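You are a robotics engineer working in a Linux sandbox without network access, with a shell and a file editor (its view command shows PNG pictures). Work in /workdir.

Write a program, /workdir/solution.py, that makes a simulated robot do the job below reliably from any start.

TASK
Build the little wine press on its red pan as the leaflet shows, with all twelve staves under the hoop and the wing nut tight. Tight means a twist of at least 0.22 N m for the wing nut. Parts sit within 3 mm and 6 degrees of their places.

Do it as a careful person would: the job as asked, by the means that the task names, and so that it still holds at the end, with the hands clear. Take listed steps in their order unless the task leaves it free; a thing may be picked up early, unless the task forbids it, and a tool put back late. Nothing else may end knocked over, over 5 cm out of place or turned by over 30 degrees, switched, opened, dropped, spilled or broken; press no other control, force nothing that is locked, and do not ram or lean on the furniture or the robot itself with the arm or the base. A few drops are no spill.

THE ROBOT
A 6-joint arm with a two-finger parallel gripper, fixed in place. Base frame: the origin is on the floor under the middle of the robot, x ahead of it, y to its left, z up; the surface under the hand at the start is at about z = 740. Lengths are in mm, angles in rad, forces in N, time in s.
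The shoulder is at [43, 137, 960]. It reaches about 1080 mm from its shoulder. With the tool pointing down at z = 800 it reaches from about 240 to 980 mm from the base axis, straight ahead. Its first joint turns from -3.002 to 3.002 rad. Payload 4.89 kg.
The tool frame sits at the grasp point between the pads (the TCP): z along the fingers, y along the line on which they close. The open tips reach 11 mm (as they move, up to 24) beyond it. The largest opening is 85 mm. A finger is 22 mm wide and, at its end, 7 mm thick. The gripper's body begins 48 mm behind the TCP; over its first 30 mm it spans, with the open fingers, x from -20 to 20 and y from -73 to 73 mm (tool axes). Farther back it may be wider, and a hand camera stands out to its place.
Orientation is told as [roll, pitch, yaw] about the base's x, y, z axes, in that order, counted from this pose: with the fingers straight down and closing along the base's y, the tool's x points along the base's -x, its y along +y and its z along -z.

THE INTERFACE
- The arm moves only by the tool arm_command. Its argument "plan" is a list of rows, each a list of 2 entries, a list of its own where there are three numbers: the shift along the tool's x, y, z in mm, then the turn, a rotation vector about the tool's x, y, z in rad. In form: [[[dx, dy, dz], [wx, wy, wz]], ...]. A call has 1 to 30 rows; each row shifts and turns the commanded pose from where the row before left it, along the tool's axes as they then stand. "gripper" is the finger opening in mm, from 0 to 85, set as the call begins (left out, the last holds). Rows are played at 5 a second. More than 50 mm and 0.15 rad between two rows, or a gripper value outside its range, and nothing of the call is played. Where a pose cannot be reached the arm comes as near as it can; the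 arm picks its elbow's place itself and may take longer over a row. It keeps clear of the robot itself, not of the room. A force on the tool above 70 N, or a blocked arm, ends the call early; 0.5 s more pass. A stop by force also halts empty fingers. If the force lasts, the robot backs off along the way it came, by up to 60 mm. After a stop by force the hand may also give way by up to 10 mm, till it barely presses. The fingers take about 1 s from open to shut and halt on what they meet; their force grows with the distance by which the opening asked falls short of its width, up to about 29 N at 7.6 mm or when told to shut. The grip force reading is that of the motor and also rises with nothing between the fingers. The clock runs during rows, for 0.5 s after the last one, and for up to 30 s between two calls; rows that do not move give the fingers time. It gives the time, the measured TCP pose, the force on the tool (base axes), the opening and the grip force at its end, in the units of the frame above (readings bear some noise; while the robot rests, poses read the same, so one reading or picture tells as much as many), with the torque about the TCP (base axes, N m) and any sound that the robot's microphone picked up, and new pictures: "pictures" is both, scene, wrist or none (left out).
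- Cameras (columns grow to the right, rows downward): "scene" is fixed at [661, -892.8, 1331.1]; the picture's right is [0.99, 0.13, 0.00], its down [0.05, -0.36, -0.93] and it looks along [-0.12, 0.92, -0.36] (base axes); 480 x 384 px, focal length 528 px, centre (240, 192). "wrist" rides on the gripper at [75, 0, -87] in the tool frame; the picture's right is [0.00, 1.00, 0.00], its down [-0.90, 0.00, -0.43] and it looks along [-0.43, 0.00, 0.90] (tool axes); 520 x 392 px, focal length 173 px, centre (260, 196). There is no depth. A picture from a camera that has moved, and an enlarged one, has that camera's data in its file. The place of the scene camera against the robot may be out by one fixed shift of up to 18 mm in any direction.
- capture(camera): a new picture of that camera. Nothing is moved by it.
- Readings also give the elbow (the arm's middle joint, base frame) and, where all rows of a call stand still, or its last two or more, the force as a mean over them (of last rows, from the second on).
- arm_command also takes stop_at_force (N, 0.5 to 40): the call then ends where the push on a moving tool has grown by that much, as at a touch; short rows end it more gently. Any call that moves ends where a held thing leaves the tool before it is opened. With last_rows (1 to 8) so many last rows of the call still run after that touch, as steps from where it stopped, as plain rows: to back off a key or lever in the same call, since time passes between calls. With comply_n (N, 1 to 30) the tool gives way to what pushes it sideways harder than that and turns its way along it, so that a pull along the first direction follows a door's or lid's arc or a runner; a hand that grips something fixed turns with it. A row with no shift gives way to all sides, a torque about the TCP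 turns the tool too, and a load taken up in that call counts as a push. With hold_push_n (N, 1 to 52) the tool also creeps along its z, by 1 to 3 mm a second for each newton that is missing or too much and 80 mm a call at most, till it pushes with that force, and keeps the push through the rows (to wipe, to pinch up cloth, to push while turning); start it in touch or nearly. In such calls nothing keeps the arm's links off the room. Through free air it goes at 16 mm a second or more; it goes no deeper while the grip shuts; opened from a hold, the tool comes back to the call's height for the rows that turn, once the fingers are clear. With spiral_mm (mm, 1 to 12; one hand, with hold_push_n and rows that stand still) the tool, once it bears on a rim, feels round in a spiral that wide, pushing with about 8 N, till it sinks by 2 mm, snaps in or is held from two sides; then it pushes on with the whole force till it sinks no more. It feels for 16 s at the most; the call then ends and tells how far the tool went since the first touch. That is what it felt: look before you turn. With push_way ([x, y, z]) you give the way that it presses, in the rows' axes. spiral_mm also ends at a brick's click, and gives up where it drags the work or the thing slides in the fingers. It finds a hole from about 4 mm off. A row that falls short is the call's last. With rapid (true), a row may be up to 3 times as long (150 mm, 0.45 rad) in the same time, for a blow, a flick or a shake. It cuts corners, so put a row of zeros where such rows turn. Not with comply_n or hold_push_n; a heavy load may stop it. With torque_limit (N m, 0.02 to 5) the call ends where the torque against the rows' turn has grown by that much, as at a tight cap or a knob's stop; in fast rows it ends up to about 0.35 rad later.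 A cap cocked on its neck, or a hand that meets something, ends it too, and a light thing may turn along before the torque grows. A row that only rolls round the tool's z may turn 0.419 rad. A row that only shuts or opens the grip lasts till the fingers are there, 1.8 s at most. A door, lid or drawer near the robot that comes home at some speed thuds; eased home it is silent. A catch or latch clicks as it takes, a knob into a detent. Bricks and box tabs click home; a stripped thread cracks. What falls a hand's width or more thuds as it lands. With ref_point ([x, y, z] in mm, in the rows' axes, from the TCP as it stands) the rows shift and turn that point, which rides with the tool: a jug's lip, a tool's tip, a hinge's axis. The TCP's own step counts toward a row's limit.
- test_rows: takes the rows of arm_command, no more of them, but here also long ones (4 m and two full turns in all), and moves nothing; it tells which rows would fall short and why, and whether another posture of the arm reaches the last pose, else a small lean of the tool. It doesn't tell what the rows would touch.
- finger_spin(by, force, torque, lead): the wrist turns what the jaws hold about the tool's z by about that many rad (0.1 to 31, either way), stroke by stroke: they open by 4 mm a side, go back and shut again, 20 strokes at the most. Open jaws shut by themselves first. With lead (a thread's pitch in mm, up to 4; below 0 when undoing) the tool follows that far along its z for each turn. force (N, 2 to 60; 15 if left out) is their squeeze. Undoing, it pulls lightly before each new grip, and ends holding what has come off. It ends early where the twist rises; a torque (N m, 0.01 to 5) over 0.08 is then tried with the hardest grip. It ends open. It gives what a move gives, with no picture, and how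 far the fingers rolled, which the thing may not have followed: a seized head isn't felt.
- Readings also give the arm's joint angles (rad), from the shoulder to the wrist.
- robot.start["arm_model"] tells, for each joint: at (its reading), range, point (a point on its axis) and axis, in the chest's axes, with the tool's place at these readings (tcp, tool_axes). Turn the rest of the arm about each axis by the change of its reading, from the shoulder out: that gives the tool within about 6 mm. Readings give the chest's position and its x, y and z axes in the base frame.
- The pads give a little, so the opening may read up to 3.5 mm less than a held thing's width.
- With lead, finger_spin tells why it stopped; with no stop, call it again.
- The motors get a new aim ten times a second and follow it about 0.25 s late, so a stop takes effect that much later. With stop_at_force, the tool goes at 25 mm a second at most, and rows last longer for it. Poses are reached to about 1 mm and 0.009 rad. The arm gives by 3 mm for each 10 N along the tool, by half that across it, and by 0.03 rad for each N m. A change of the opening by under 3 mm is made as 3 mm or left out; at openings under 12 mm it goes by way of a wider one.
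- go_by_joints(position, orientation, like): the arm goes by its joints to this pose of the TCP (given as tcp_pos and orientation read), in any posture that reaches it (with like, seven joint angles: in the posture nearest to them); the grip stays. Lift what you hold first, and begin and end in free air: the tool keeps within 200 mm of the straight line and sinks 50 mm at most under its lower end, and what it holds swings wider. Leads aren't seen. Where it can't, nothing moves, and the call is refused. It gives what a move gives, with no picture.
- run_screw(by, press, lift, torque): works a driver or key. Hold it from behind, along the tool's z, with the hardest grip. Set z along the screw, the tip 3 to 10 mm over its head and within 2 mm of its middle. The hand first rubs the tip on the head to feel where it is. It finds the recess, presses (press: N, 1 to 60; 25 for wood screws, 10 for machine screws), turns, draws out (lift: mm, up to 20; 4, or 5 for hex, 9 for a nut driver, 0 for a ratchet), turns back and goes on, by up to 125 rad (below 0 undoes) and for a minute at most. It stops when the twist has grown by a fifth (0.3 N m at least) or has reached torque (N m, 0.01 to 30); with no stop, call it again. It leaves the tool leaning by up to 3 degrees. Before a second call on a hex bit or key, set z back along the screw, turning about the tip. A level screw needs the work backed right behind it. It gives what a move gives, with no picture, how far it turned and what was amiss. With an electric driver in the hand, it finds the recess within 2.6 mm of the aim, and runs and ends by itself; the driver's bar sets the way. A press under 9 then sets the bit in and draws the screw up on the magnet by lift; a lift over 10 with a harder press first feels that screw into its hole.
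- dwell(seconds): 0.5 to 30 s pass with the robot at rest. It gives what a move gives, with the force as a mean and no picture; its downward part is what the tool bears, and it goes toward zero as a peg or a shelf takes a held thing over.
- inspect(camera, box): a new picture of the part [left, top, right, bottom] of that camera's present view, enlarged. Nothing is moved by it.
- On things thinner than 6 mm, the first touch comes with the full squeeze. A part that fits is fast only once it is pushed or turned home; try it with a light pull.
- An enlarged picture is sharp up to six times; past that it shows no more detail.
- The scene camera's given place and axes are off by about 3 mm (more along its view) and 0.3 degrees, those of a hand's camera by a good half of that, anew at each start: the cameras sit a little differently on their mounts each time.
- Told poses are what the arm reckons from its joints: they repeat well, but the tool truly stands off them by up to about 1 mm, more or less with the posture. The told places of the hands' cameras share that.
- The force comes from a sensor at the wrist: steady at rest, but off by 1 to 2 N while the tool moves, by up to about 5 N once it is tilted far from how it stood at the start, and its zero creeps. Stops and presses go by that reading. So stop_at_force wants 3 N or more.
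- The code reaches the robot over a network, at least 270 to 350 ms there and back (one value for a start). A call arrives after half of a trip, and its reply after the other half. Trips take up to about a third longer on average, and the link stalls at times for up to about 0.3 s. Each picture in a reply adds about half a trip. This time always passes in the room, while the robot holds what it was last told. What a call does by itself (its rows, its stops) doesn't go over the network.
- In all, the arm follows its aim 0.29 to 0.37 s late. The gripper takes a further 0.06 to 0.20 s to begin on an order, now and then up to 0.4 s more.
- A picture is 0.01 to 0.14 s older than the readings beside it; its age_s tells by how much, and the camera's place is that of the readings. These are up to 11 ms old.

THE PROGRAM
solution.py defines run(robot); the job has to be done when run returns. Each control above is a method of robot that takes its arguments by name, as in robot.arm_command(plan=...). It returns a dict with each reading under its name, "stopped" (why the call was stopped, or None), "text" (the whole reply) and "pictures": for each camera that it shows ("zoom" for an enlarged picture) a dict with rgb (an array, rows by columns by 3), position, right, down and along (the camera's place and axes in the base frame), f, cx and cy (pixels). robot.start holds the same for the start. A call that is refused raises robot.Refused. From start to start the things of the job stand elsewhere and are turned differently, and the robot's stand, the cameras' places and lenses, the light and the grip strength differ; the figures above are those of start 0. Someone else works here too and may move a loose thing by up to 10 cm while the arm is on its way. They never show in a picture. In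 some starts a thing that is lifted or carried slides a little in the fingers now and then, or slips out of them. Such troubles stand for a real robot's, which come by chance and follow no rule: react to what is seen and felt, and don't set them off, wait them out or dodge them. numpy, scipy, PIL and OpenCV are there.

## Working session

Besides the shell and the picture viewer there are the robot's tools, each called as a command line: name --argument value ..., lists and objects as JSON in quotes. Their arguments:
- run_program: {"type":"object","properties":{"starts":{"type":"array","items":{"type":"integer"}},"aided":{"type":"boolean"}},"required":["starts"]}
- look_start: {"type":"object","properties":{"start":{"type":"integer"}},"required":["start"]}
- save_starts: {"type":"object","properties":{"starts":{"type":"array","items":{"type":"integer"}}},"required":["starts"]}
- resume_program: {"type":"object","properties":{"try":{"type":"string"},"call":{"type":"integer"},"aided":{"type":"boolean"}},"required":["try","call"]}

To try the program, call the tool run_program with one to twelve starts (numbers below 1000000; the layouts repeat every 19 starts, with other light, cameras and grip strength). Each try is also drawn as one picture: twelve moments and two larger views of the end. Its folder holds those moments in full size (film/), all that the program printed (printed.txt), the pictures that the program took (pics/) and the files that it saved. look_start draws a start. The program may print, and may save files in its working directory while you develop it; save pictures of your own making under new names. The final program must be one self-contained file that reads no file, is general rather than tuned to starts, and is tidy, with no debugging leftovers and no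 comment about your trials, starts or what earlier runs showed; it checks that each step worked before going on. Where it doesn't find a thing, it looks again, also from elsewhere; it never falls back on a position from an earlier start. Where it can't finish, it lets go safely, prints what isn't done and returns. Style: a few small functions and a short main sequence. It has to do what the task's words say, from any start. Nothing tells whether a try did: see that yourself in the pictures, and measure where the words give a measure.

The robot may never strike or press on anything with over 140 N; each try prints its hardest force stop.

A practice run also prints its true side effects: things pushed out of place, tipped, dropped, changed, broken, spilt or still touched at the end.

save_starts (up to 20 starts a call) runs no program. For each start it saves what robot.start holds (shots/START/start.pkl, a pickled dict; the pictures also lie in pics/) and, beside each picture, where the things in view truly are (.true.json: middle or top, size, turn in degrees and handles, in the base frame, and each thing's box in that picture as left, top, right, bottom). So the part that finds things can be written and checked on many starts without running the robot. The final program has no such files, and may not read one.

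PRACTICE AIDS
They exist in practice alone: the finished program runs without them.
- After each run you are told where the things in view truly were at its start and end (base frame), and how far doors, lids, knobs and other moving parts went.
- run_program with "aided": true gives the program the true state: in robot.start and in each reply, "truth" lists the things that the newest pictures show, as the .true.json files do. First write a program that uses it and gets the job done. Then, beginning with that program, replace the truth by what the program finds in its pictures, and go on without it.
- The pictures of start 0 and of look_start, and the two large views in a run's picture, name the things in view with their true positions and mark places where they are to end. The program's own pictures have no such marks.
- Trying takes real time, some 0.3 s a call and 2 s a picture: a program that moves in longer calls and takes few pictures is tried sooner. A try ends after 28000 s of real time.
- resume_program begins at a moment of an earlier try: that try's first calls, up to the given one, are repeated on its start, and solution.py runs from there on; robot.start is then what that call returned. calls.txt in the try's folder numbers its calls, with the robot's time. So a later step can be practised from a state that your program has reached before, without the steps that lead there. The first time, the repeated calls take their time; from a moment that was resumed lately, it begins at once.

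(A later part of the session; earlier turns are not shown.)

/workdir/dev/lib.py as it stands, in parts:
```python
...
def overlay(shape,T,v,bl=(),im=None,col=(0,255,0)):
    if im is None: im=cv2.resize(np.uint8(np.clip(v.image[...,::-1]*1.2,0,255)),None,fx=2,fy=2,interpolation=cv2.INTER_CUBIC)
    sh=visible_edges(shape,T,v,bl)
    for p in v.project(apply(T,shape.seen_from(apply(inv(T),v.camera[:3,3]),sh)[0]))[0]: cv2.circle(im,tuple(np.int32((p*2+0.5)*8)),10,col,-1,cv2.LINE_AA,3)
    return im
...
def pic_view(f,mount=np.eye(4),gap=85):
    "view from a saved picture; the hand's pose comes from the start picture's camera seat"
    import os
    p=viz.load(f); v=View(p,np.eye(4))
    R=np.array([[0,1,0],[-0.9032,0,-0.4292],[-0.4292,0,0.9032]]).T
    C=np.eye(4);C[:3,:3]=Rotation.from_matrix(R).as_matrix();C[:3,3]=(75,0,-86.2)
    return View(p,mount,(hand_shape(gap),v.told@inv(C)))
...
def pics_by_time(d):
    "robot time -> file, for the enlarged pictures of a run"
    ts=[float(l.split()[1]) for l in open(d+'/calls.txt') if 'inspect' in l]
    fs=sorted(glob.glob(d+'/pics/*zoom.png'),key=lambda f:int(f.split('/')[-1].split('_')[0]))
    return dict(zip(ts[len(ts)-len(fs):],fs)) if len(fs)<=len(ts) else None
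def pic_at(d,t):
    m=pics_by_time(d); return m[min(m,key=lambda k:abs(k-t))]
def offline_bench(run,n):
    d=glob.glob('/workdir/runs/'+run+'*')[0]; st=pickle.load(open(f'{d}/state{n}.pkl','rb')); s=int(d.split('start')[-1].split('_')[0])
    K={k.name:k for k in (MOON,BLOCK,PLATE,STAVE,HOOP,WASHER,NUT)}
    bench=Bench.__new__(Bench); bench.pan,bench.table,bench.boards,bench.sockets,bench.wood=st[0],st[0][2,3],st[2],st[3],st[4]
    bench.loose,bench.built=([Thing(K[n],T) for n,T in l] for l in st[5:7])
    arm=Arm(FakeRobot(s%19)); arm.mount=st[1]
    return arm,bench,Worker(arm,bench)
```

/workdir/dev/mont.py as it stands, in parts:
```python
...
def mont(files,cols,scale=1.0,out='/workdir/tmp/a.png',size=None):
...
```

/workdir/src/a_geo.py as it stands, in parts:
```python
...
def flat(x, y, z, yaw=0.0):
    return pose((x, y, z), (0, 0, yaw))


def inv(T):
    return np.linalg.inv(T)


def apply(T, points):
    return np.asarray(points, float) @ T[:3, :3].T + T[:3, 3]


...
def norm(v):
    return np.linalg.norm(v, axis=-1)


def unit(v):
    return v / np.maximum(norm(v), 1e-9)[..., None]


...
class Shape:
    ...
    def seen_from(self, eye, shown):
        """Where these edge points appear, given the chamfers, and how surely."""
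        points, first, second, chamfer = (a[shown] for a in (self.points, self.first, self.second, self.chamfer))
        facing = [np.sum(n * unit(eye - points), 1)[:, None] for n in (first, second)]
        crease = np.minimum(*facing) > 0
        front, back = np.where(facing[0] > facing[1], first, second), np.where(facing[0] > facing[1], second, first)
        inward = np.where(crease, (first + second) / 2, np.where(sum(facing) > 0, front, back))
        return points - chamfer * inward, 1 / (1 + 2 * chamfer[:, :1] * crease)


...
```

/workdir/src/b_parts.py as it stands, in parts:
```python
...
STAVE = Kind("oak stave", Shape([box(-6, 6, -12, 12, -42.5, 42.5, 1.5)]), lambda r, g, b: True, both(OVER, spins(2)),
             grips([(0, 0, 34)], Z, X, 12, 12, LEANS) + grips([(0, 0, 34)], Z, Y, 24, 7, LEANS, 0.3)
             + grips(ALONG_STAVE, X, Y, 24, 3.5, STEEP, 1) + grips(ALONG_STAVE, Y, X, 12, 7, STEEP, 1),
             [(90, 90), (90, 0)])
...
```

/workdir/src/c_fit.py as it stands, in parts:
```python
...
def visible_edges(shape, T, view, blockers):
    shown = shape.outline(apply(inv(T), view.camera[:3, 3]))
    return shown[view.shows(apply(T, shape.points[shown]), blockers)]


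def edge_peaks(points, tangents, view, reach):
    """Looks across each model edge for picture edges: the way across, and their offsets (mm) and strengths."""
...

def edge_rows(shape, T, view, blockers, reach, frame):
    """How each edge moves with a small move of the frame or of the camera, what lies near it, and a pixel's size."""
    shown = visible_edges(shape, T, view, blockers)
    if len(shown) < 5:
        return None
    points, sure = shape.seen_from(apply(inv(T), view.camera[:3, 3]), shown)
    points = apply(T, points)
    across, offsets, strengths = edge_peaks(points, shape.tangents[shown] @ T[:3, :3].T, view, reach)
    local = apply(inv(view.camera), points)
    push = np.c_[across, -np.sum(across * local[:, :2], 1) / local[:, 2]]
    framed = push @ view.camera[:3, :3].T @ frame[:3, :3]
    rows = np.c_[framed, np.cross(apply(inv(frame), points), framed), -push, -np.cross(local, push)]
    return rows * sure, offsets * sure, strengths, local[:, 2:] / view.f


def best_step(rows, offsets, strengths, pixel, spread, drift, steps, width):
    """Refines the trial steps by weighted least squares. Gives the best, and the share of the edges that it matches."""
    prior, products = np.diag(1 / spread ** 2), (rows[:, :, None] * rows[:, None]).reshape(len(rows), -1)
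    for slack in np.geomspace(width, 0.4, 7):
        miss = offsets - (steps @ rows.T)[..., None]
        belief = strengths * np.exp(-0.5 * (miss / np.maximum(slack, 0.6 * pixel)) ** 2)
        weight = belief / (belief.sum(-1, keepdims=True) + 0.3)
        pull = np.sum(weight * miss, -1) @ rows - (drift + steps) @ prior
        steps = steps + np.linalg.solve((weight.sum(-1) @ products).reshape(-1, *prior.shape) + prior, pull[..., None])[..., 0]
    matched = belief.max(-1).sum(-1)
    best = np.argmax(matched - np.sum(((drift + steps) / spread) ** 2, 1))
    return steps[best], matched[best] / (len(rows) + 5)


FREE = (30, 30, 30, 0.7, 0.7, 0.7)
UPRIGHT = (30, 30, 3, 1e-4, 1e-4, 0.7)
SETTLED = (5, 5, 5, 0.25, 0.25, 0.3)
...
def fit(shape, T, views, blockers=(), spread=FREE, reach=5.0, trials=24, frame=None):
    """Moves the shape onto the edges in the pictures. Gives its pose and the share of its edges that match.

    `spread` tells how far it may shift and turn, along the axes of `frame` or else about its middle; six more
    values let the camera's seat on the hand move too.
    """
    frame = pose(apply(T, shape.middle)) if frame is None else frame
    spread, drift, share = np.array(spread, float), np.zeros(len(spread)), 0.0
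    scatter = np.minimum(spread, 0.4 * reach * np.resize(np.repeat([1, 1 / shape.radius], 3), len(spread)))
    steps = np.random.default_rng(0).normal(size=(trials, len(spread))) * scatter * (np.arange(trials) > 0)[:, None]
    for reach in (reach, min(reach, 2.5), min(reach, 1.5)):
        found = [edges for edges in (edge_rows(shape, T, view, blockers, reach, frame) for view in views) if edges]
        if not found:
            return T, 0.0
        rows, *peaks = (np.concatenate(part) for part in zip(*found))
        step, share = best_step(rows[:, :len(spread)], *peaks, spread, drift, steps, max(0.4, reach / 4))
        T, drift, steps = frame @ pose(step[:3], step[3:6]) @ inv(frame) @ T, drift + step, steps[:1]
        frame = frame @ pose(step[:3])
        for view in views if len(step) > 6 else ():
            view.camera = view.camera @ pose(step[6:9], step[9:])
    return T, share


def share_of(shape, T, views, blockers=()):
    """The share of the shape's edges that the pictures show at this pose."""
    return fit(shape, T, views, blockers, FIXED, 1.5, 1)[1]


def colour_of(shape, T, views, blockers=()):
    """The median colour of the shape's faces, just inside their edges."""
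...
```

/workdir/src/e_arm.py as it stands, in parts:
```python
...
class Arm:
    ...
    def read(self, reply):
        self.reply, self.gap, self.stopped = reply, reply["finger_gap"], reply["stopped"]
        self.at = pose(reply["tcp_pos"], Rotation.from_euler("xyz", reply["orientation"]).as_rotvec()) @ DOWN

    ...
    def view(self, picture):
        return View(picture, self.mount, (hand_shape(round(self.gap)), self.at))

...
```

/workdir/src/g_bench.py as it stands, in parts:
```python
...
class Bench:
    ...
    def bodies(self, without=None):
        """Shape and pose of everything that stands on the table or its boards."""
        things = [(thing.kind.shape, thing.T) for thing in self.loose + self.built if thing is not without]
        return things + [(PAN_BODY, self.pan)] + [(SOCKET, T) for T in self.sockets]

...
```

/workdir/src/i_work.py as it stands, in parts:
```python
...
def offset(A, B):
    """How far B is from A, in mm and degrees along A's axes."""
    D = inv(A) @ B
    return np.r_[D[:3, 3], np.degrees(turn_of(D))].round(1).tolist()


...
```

run_program --starts '[76,39]'

```text
start 76: the program crashed; ended at 388 s after 161 calls; force stops 0; side effects: none; picture: runs/017_start76/film.png
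truly, at the start (base frame, mm): press pan middle [513.0, 454.0, 810.0], turned 129.0 degrees; oak stave middle [276.0, 797.0, 792.0], turned -49.0 degrees; oak stave middle [319.0, 748.0, 792.0], turned -49.0 degrees; oak stave middle [362.0, 699.0, 792.0], turned -49.0 degrees; oak stave middle [404.0, 650.0, 792.0], turned -49.0 degrees; oak stave middle [227.0, 754.0, 792.0], turned -49.0 degrees; oak stave middle [270.0, 705.0, 792.0], turned -49.0 degrees; oak stave middle [313.0, 656.0, 792.0], turned -49.0 degrees; oak stave middle [356.0, 607.0, 792.0], turned -49.0 degrees; oak stave middle [178.0, 711.0, 792.0], turned -49.0 degrees; oak stave middle [221.0, 662.0, 792.0], turned -49.0 degrees; oak stave middle [264.0, 613.0, 792.0], turned -49.0 degrees; oak stave middle [307.0, 564.0, 792.0], turned -49.0 degrees; half-moon board middle [545.0, 165.0, 766.0], turned -41.0 degrees; pale block middle [202.0, 599.0, 759.0], turned -171.0 degrees; half-moon board middle [679.0, 32.0, 766.0], turned 125.0 degrees
truly, at the end (base frame, mm): press pan middle [513.0, 454.0, 810.0], turned 129.0 degrees; oak stave middle [266.0, 782.0, 793.0], turned -43.0 degrees; oak stave middle [313.0, 737.0, 792.0], turned -43.0 degrees; oak stave middle [360.0, 693.0, 792.0], turned -43.0 degrees; oak stave middle [445.0, 466.0, 818.0], turned 69.0 degrees; oak stave middle [227.0, 722.0, 799.0], turned -43.0 degrees; oak stave middle [268.0, 690.0, 792.0], turned -43.0 degrees; oak stave middle [309.0, 652.0, 798.0], turned -43.0 degrees; oak stave middle [463.0, 491.0, 817.0], turned -141.0 degrees; oak stave middle [177.0, 688.0, 792.0], turned -43.0 degrees; oak stave middle [224.0, 643.0, 792.0], turned -43.0 degrees; oak stave middle [271.0, 598.0, 792.0], turned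 -43.0 degrees; oak stave middle [319.0, 554.0, 792.0], turned -43.0 degrees; half-moon board middle [480.0, 428.0, 791.0], turned 129.0 degrees; pale block middle [518.0, 425.0, 812.0], turned -51.0 degrees; half-moon board middle [521.0, 461.0, 791.0], turned -51.0 degrees
1, 0.4, 0.0, -0.0, 0.0]
 269 down [0.22, 0.24, 0.33] [0.5, 0.1, -2.0] True
 273 lies 0.84 [0.6, 0.4, 0.4, 0.0, -0.1, 0.1]
 279 seen oak stave 0.78 [0.9, -0.2, -0.4, 0.3, -0.9, -1.0]
 279 plan True 0.1 width 12 tilts [1, 0]
 282 last 0.86 [0.4, 0.2, -0.9, 0.4, -0.8, -0.7]
 288 grip 11.9 [0.5, 0.1, 0.5, 0.0, 0.0, -0.0]
 293 held [0.7, 0.74] gap 11.9 [-0.1, 0.2, -0.7, -0.2, -0.1, 0.0] [0.1, 0.4, -0.5]
 293 guide 0.88 [-0.0, -0.2, 0.1, 0.0, 0.0, -0.0]
 301 down [0.22, -0.02, -1.17] [0.6, 0.1, 0.5] True
 304 lies 0.91 [0.2, 0.7, -0.1, -0.0, 0.1, 0.2]
 311 seen oak stave 0.75 [1.0, -0.6, 0.1, -0.1, 0.1, 13.5]
 311 plan True 0.3 width 12 tilts [0, 0]
 319 last 0.63 [0.6, 0.2, -0.8, 0.1, -0.2, -2.1]
 324 grip 14.0 [0.0, -0.0, -0.9, -0.1, 0.2, 0.6]
 331 held [0.55, 0.65] gap 11.9 [0.0, -0.1, 0.3, 0.0, 0.0, -0.0] [0.2, -0.1, 0.1]
 331 guide 0.88 [0.2, -0.1, 0.0, 0.0, 0.0, -0.0]
 338 down [0.03, 0.5, 14.95] [0.6, 0.1, 1.0] True
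 343 spiral [0.03, -2.5, -0.85] [0.2, -0.3, 0.5] stopped in row 10: it sank and bears again, or is held from two sides; the commanded pose is now the measured one
 347 lies 0.89 [0.2, 0.5, 0.0, 0.1, 0.1, -0.2]
 352 seen oak stave 0.32 [0.6, 5.0, -0.0, -0.2, -0.1, -6.9]
 365 candidates [(0.47, [90.0, 709.0, 746.0]), (0.27, [213.0, 500.0, 748.0]), (0.26, [185.0, 526.0, 747.0]), (0.25, [252.0, 544.0, 747.0])]
 371 seen oak stave 0.41 [-0.4, 0.1, -1.7, -0.0, -4.4, 15.7]
 371 candidates [(0.57, [101.0, 707.0, 788.0]), (0.5, [509.0, 645.0, 763.0]), (0.5, [493.0, 656.0, 764.0]), (0.47, [90.0, 709.0, 746.0])]
 383 seen oak stave 0.47 [-0.0, 0.1, -0.0, -0.3, -0.0, 0.1]
 388 seen oak stave 0.39 [-0.0, -0.1, 0.1, 1.6, 1.6, -2.7]
Traceback (most recent call last):
  File "solution.py", line 1198, in run
    w.install(kind, place)
    ~~~~~~~~~^^^^^^^^^^^^^
  File "solution.py", line 1127, in install
    plan = self.pick(thing, [bench.pan @ place])
  File "solution.py", line 1019, in pick
    views = [self.examine(thing, arm.reach.roll(plan.tool) if plan else 0.0) or self.find_again(thing)]
                                                                                ~~~~~~~~~~~~~~~^^^^^^^
  File "solution.py", line 991, in find_again
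    raise Stuck(f"the {kind.name} was not found again")
<run_path>.Stuck: the oak stave was not found again

start 39: the program crashed; ended at 354 s after 157 calls; force stops 0; side effects: none; picture: runs/017_start39/film.png
truly, at the start (base frame, mm): press pan middle [388.0, -541.0, 810.0], turned 143.0 degrees; oak stave middle [766.0, -368.0, 792.0], turned -138.0 degrees; oak stave middle [718.0, -411.0, 792.0], turned -138.0 degrees; oak stave middle [670.0, -455.0, 792.0], turned -138.0 degrees; oak stave middle [622.0, -499.0, 792.0], turned -138.0 degrees; oak stave middle [722.0, -320.0, 792.0], turned -138.0 degrees; oak stave middle [674.0, -363.0, 792.0], turned -138.0 degrees; oak stave middle [626.0, -407.0, 792.0], turned -138.0 degrees; oak stave middle [578.0, -451.0, 792.0], turned -138.0 degrees; oak stave middle [679.0, -272.0, 792.0], turned -138.0 degrees; oak stave middle [631.0, -315.0, 792.0], turned -138.0 degrees; oak stave middle [583.0, -359.0, 792.0], turned -138.0 degrees; oak stave middle [535.0, -403.0, 792.0], turned -138.0 degrees; half-moon board middle [152.0, -678.0, 766.0], turned -128.0 degrees; pale block middle [624.0, -190.0, 759.0], turned -19.0 degrees; half-moon board middle [71.0, -780.0, 766.0], turned -128.0 degrees
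truly, at the end (base frame, mm): press pan middle [388.0, -541.0, 810.0], turned 143.0 degrees; oak stave middle [698.0, -397.0, 746.0], turned 170.0 degrees; oak stave middle [592.0, -477.0, 827.0], turned -127.0 degrees; oak stave middle [558.0, -527.0, 852.0], turned -127.0 degrees; oak stave middle [522.0, -576.0, 877.0], turned -127.0 degrees; oak stave middle [579.0, -392.0, 802.0], turned -127.0 degrees; oak stave middle [544.0, -441.0, 827.0], turned -127.0 degrees; oak stave middle [507.0, -488.0, 852.0], turned -127.0 degrees; oak stave middle [485.0, -524.0, 870.0], turned -107.0 degrees; oak stave middle [524.0, -351.0, 802.0], turned -127.0 degrees; oak stave middle [491.0, -401.0, 827.0], turned -127.0 degrees; oak stave middle [459.0, -448.0, 854.0], turned -127.0 degrees; oak stave middle [426.0, -591.0, 818.0], turned -127.0 degrees; brass washer middle [159.0, -882.0, 754.0], turned -128.0 degrees; iron hoop middle [244.0, -768.0, 758.0], turned -117.0 degrees; wing nut middle [104.0, -860.0, 763.0], turned -170.0 degrees
.2]
 233 plan True 0.81 width 30 tilts [16, 16]
 237 last 0.85 [0.1, -0.1, 0.1, 0.0, -0.1, 0.6]
 243 grip 29.7 [-0.1, -0.1, -0.2, 0.0, 0.1, 0.1]
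 249 held [0.78, 0.79] gap 29.7 [-0.1, 0.4, 0.3, -0.2, 0.0, 0.0] [-0.4, 1.4, -3.8]
 249 guide 0.86 [0.0, 0.2, 0.1, 0.0, -0.0, 0.0]
 255 down [0.09, -0.6, 0.39] [-0.2, 1.2, -3.5] True
 258 lies 0.88 [0.5, -0.2, 0.2, 0.0, -0.1, -0.2]
 264 seen oak stave 0.84 [-0.5, 0.7, -0.4, -0.2, 1.1, 1.7]
 264 plan True 0.12 width 12 tilts [1, 0]
 268 last 0.82 [0.5, 0.1, -0.5, 0.4, -0.8, -2.9]
 274 grip 12.0 [0.3, -0.0, 0.0, -0.2, -0.1, 0.1]
 279 held [0.65, 0.69] gap 12.0 [-0.1, 0.0, -0.4, 0.0, -0.0, -0.0] [0.0, 0.6, -0.6]
 279 guide 0.82 [-0.1, 0.1, 0.4, -0.0, 0.0, -0.0]
 286 down [0.68, -0.32, -1.25] [-0.4, 0.2, -0.5] True
 290 lies 0.92 [0.3, 0.3, -0.1, -0.0, 0.0, -0.1]
 294 seen oak stave 0.76 [-0.2, 0.8, 0.0, 0.1, -0.1, 12.0]
 294 plan True 0.29 width 12 tilts [0, 0]
 298 last 0.61 [0.5, -0.1, -1.0, 0.3, -1.1, -6.2]
 304 grip 12.3 [-0.1, 0.7, -0.4, -0.0, 0.2, 0.5]
oak stave: the part slipped out of the fingers; trying again
 317 seen oak stave 0.27 [2.5, 0.9, -0.2, -0.4, 0.8, -7.0]
 330 candidates [(0.73, [574.0, -760.0, 749.0]), (0.47, [654.0, -667.0, 752.0]), (0.43, [326.0, -710.0, 765.0]), (0.43, [551.0, -764.0, 751.0])]
 335 seen oak stave 0.56 [0.1, 0.8, 9.6, 0.1, 0.2, -0.2]
 338 seen oak stave 0.45 [-0.9, -1.8, -3.7, -4.3, 2.1, 1.9]
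 338 candidates [(0.52, [518.0, -763.0, 796.0]), (0.51, [510.0, -771.0, 796.0]), (0.49, [544.0, -738.0, 795.0]), (0.46, [651.0, -655.0, 767.0])]
 351 seen oak stave 0.47 [-0.3, 0.2, -3.6, 4.3, -3.3, -4.3]
 353 seen oak stave 0.46 [-0.2, 0.0, 2.1, 5.8, -3.4, -3.5]
Traceback (most recent call last):
  File "solution.py", line 1198, in run
    w.install(kind, place)
    ~~~~~~~~~^^^^^^^^^^^^^
  File "solution.py", line 1127, in install
    plan = self.pick(thing, [bench.pan @ place])
  File "solution.py", line 1019, in pick
    views = [self.examine(thing, arm.reach.roll(plan.tool) if plan else 0.0) or self.find_again(thing)]
                                                                                ~~~~~~~~~~~~~~~^^^^^^^
  File "solution.py", line 991, in find_again
    raise Stuck(f"the {kind.name} was not found again")
<run_path>.Stuck: the oak stave was not found again
```

```bash
cd /workdir; cat > tmp/t.py <<'E'
exec(open('/workdir/dev/lib.py').read())
ims=[]
for s,t1,t2 in ((76,311,319),(39,294,298)):
    run='017_start%d'%s; d='runs/'+run
    arm,bench,w=offline_bench(run,6)
    thing=min((t for t in bench.loose if t.kind is STAVE), key=lambda t: norm(t.middle - bench.pan[:3, 3]))
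    v1,v2=pic_view(pic_at(d,t1),arm.mount),pic_view(pic_at(d,t2),arm.mount,22); bl=bench.bodies(thing)
    T,sh=fit(STAVE.shape,thing.T,[v1],bl,(5,5,1,.03,.03,.3),6,60); print(offset(thing.T,T),sh)
    T2,sh=fit(STAVE.shape,thing.T,[v1],bl,(5,5,1,.03,.03,.02),6,60); print(offset(thing.T,T2),sh)
    T3,sh=fit(STAVE.shape,T2,[v1,v2],bl,SETTLED,3); print(offset(thing.T,T3),sh)
    ims+=[overlay(STAVE.shape,T,v1,bl),overlay(STAVE.shape,T3,v1,bl),overlay(STAVE.shape,T3,v2,bl)]
mont(ims,3,0.5)
E
python3 tmp/t.py
```

```text
[1.0, -0.6, 0.1, -0.1, 0.1, 13.5] 0.7496069000730853
[1.1, -0.0, -0.3, 0.3, -0.7, -0.1] 0.7559975244920616
[0.3, -0.4, -0.8, 0.1, -0.1, 1.4] 0.7563282007681916
[-0.2, 0.8, 0.0, 0.1, -0.1, 12.0] 0.7569971900689187
[-0.7, 0.3, -0.4, -0.3, 1.1, 0.0] 0.825864934736158
[0.1, 0.6, -0.5, 0.1, 0.1, 1.5] 0.7991590478431787
```

View /workdir/tmp/a.png

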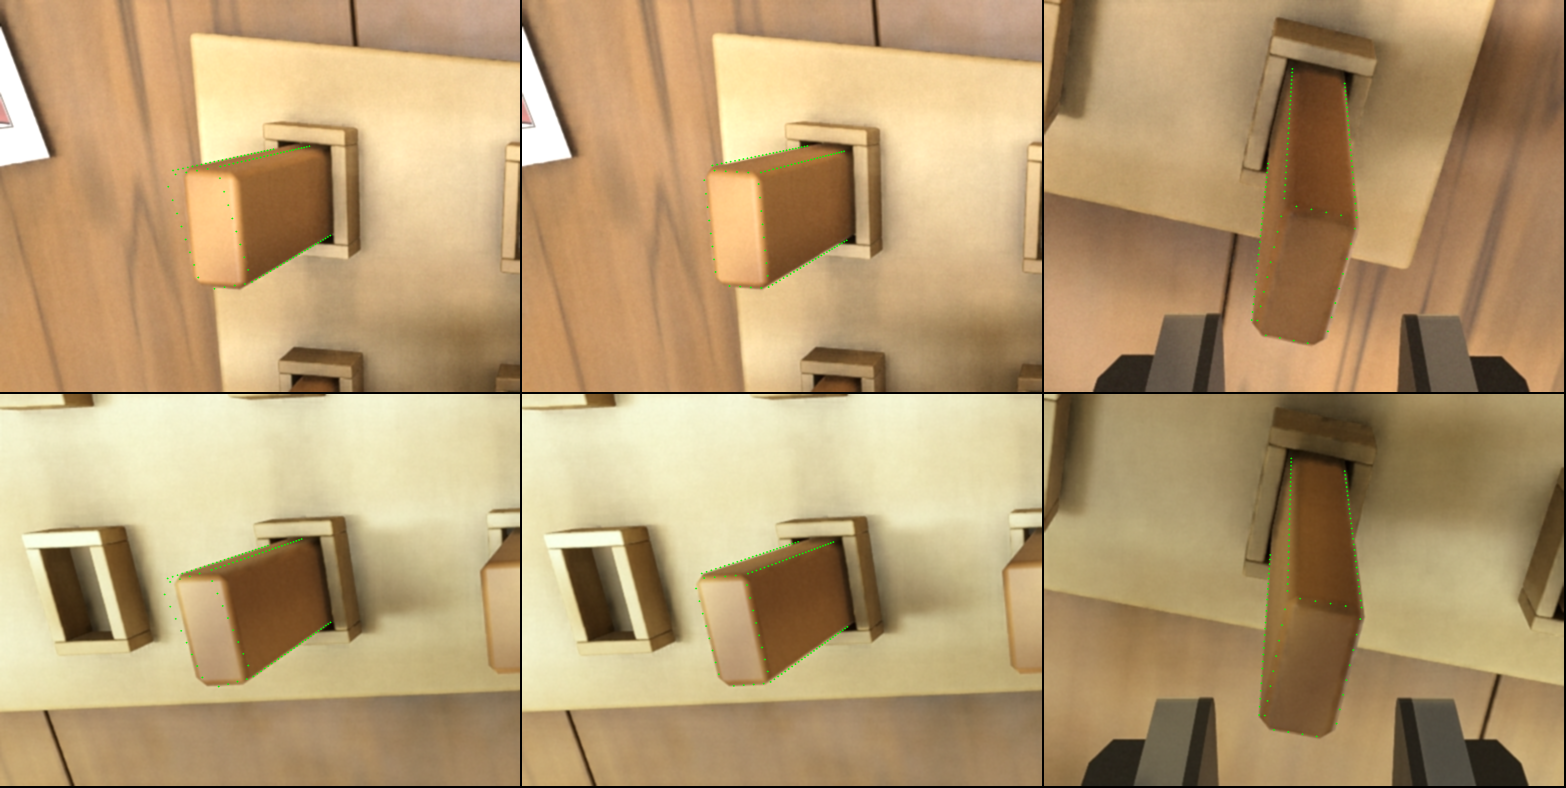

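```bash
cd /workdir; python3 - <<'E'
p='src/c_fit.py'; s=open(p).read()
a=s.index("def edge_rows("); b=s.index("FREE = ")
s=s[:a]+'''def edge_rows(shape, T, view, blockers, reach, frame):
    """How each edge moves with a small move of the frame or the camera, what lies near it, a pixel's size, its weight."""
    shown = visible_edges(shape, T, view, blockers)
    if len(shown) < 5:
        return None
    points, sure = shape.seen_from(apply(inv(T), view.camera[:3, 3]), shown)
    points, tangents = apply(T, points), shape.tangents[shown] @ T[:3, :3].T
    across, offsets, strengths = edge_peaks(points, tangents, view, reach)
    local = apply(inv(view.camera), points)
    push = np.c_[across, -np.sum(across * local[:, :2], 1) / local[:, 2]]
    framed = push @ view.camera[:3, :3].T @ frame[:3, :3]
    rows = np.c_[framed, np.cross(apply(inv(frame), points), framed), -push, -np.cross(local, push)]
    lengths = norm(np.cross(tangents, unit(points - view.camera[:3, 3])))
    return rows * sure, offsets * sure, strengths, local[:, 2:] / view.f, lengths * sure[:, 0]


def best_step(rows, offsets, strengths, pixel, lengths, spread, drift, steps, width):
    """Refines the trial steps by weighted least squares. Gives the best, and the share of the edges that it matches."""
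    prior, products = np.diag(1 / spread ** 2), (rows[:, :, None] * rows[:, None]).reshape(len(rows), -1)
    for slack in np.geomspace(width, 0.4, 7):
        miss = offsets - (steps @ rows.T)[..., None]
        belief = strengths * np.exp(-0.5 * (miss / np.maximum(slack, 0.6 * pixel)) ** 2)
        weight = lengths[:, None] * belief / (belief.sum(-1, keepdims=True) + 0.3)
        pull = np.sum(weight * miss, -1) @ rows - (drift + steps) @ prior
        steps = steps + np.linalg.solve((weight.sum(-1) @ products).reshape(-1, *prior.shape) + prior, pull[..., None])[..., 0]
    matched = belief.max(-1) @ lengths
    best = np.argmax(matched - np.sum(((drift + steps) / spread) ** 2, 1))
    return steps[best], matched[best] / (lengths.sum() + 3)


'''+s[b:]
s=s.replace('''    scatter = np.minimum(spread, 0.4 * reach * np.resize(np.repeat([1, 1 / shape.radius], 3), len(spread)))
''','''    levers = norm(np.cross(apply(inv(frame) @ T, shape.points)[:, None], np.eye(3))).max(0)
    scatter = np.minimum(spread, 0.4 * reach / np.resize(np.r_[1, 1, 1, levers], len(spread)))
''')
open(p,'w').write(s)
p='src/a_geo.py'; s=open(p).read()
s=s.replace("1 / (1 + 2 * chamfer[:, :1] * crease)","1 / (1 + chamfer[:, :1] * crease)")
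open(p,'w').write(s)
E
cat > tmp/t.py <<'E'
exec(open('/workdir/dev/lib.py').read())
rng=np.random.default_rng(1)
cases=[('017_start76',5,(279,),282),('017_start76',6,(311,),319),('017_start39',5,(264,),268),('017_start39',6,(294,),298)]
m=pics_by_time('runs/014_start57'); ks=sorted(m)
for n,l in enumerate([l.split() for l in open('runs/014_start57/printed.txt') if 'seen oak' in l]):
    i=int(np.argmin(np.abs(np.array(ks)-float(l[0])))); cases+= [('014_start57',5+n,(ks[i-1],),ks[i+1]),('014_start57',5+n,(ks[i],),ks[i+1])]
for run,n,t1,t2 in cases:
    d='runs/'+run
    arm,bench,w=offline_bench(run,n)
    v1,v2=pic_view(pic_at(d,t1[0]),arm.mount),pic_view(pic_at(d,t2),arm.mount,22)
    thing=min((t for t in bench.loose if t.kind is STAVE), key=lambda t: norm((t.middle - v2.blockers[0][1][:3,3])[:2])); bl=bench.bodies(thing)
    T,sh=fit(STAVE.shape,thing.T,[v1],bl,(5,5,1,.03,.03,.3),6,60)
    T3,sh3=fit(STAVE.shape,T,[v1,v2],bl,SETTLED,3,60)
    T4,sh4=fit(STAVE.shape,T@flat(0,0,0,0.2),[v1,v2],bl,SETTLED,3,60)
    print(offset(thing.T,T),round(sh,2),offset(thing.T,T3),round(sh3,2),offset(T3,T4)[-1],round(share_of(STAVE.shape,T3,[v2],bl),2),(colour_of(STAVE.shape,T3,[v1],bl)/bench.wood).round(2))
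E
python3 tmp/t.py
```

```text
[0.4, -0.4, -0.2, 0.1, -0.4, -1.3] 0.77 [0.4, -0.4, -1.1, -0.2, -0.0, -1.0] 0.86 0.2 0.86 [1.12 1.06 0.99]
[0.2, -0.4, -0.2, 0.2, -0.4, -3.9] 0.73 [0.3, -0.4, -0.8, 0.1, -0.3, 1.2] 0.74 0.1 0.77 [1.21 1.2  1.08]
[-0.0, 0.8, -0.2, -0.1, 0.6, -0.2] 0.81 [0.0, 0.8, -0.8, 0.1, 0.3, -0.9] 0.84 0.2 0.83 [1.05 1.05 1.06]
[-0.2, 0.4, -0.2, -0.1, 0.6, 0.1] 0.79 [0.1, 0.6, -0.6, 0.2, 0.1, 1.1] 0.8 3.2 0.79 [0.99 0.98 1.02]
[-0.1, 0.1, -0.1, -0.2, 0.4, -0.3] 0.77 [-0.2, 0.0, -0.4, -0.3, 0.3, -0.8] 0.84 0.1 0.82 [1.06 1.08 1.13]
[-0.2, 0.1, -0.0, 0.1, -0.0, -1.8] 0.81 [0.0, 0.6, -1.0, -0.1, 0.0, -1.2] 0.86 0.1 0.84 [0.86 0.77 0.63]
[-0.3, 0.3, -0.1, -0.2, 0.4, -0.3] 0.78 [-0.2, 0.2, -0.8, -0.1, 0.1, -0.8] 0.84 0.0 0.81 [1.08 1.11 1.2 ]
[0.2, 0.1, -0.1, 0.0, -0.0, -1.5] 0.81 [0.0, -0.2, -0.2, -0.3, 0.0, -1.4] 0.84 0.1 0.82 [0.74 0.62 0.46]
[0.1, 0.3, -0.1, -0.2, 0.3, -0.8] 0.79 [0.0, 0.2, -0.4, -0.3, 0.4, -0.3] 0.81 -0.9 0.76 [1.21 1.26 1.35]
[0.1, 0.1, -0.0, 0.0, 0.0, -1.7] 0.8 [0.4, 0.9, -1.4, 0.0, 0.0, -0.9] 0.84 0.1 0.83 [0.63 0.53 0.38]
[-0.0, 0.2, -0.1, -0.3, 0.4, -0.5] 0.79 [0.1, 0.2, -0.6, -0.3, 0.1, -0.9] 0.85 0.1 0.82 [0.97 0.97 1.08]
[-0.2, -0.4, -0.0, -0.0, -0.0, -2.3] 0.76 [0.3, 0.8, -1.5, 0.2, -0.1, -0.9] 0.83 0.0 0.85 [0.54 0.44 0.32]
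[0.1, 0.3, -0.1, -0.2, 0.3, -0.4] 0.78 [-0.1, 0.2, -0.7, -0.3, 0.2, -0.3] 0.87 0.2 0.86 [1.12 1.14 1.25]
[-0.1, -0.3, -0.0, 0.1, -0.0, -1.5] 0.82 [0.1, 0.2, -0.3, 0.1, -0.1, -1.0] 0.87 0.1 0.86 [0.68 0.58 0.46]
[-0.1, 0.0, -0.1, -0.2, 0.4, -0.3] 0.77 [-0.1, 0.0, -0.5, -0.2, 0.3, -0.0] 0.85 0.2 0.86 [1.06 1.08 1.21]
[0.0, -0.1, -0.0, 0.0, 0.0, -1.6] 0.81 [0.3, 0.5, -0.9, 0.2, -0.1, -0.9] 0.88 0.1 0.87 [0.57 0.46 0.34]
[0.1, 0.2, -0.1, -0.2, 0.4, -0.5] 0.77 [-0.1, 0.0, -0.9, -0.4, 0.3, -0.6] 0.84 0.1 0.81 [1.13 1.17 1.25]
[-0.1, -0.1, -0.0, 0.0, -0.0, -1.6] 0.78 [0.1, 0.6, -1.4, -0.1, -0.0, -1.0] 0.84 0.1 0.83 [0.63 0.52 0.38]
[0.2, 0.2, -0.1, -0.2, 0.4, -0.3] 0.79 [0.1, 0.1, -0.9, -0.3, 0.2, -1.2] 0.83 0.1 0.78 [1.12 1.14 1.21]
[0.0, -0.2, -0.0, 0.1, 0.0, -2.5] 0.76 [0.4, 0.7, -1.4, 0.3, -0.1, -1.3] 0.83 0.1 0.82 [0.58 0.48 0.35]
[0.1, 0.2, -0.1, -0.2, 0.4, -0.3] 0.78 [0.1, 0.1, -1.0, -0.2, 0.2, -0.2] 0.86 0.2 0.85 [1.17 1.21 1.3 ]
[-0.1, 0.1, -0.0, 0.1, 0.0, -1.8] 0.8 [0.2, 0.9, -1.6, 0.3, -0.0, -0.9] 0.85 0.1 0.84 [0.69 0.6  0.46]
[-0.1, 0.4, -0.1, -0.3, 0.3, -0.6] 0.78 [0.2, 0.4, -0.9, -0.0, -0.0, -0.7] 0.83 0.1 0.86 [1.28 1.32 1.42]
[-0.1, 0.1, -0.0, -0.1, 0.1, -1.5] 0.78 [0.2, 0.8, -1.7, -0.2, 0.1, -0.6] 0.85 0.1 0.83 [0.68 0.57 0.42]
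[-0.0, 0.3, -0.1, -0.3, 0.3, -0.9] 0.77 [-0.1, 0.2, -0.8, -0.2, 0.2, -0.4] 0.86 0.1 0.86 [1.08 1.07 1.19]
[-0.1, 0.1, -0.0, 0.0, 0.1, -1.4] 0.8 [0.1, 0.9, -0.9, 0.7, -0.1, -0.9] 0.86 0.1 0.86 [0.53 0.43 0.31]
[-0.0, 0.2, -0.1, -0.2, 0.2, -0.4] 0.81 [-0.0, 0.1, -0.8, -0.2, 0.1, -0.9] 0.84 0.1 0.8 [1.18 1.22 1.27]
[-0.5, -0.4, -0.0, -0.0, -0.1, -3.5] 0.73 [0.2, 0.7, -1.7, 0.1, 0.0, -1.2] 0.81 0.1 0.81 [0.71 0.61 0.44]
```

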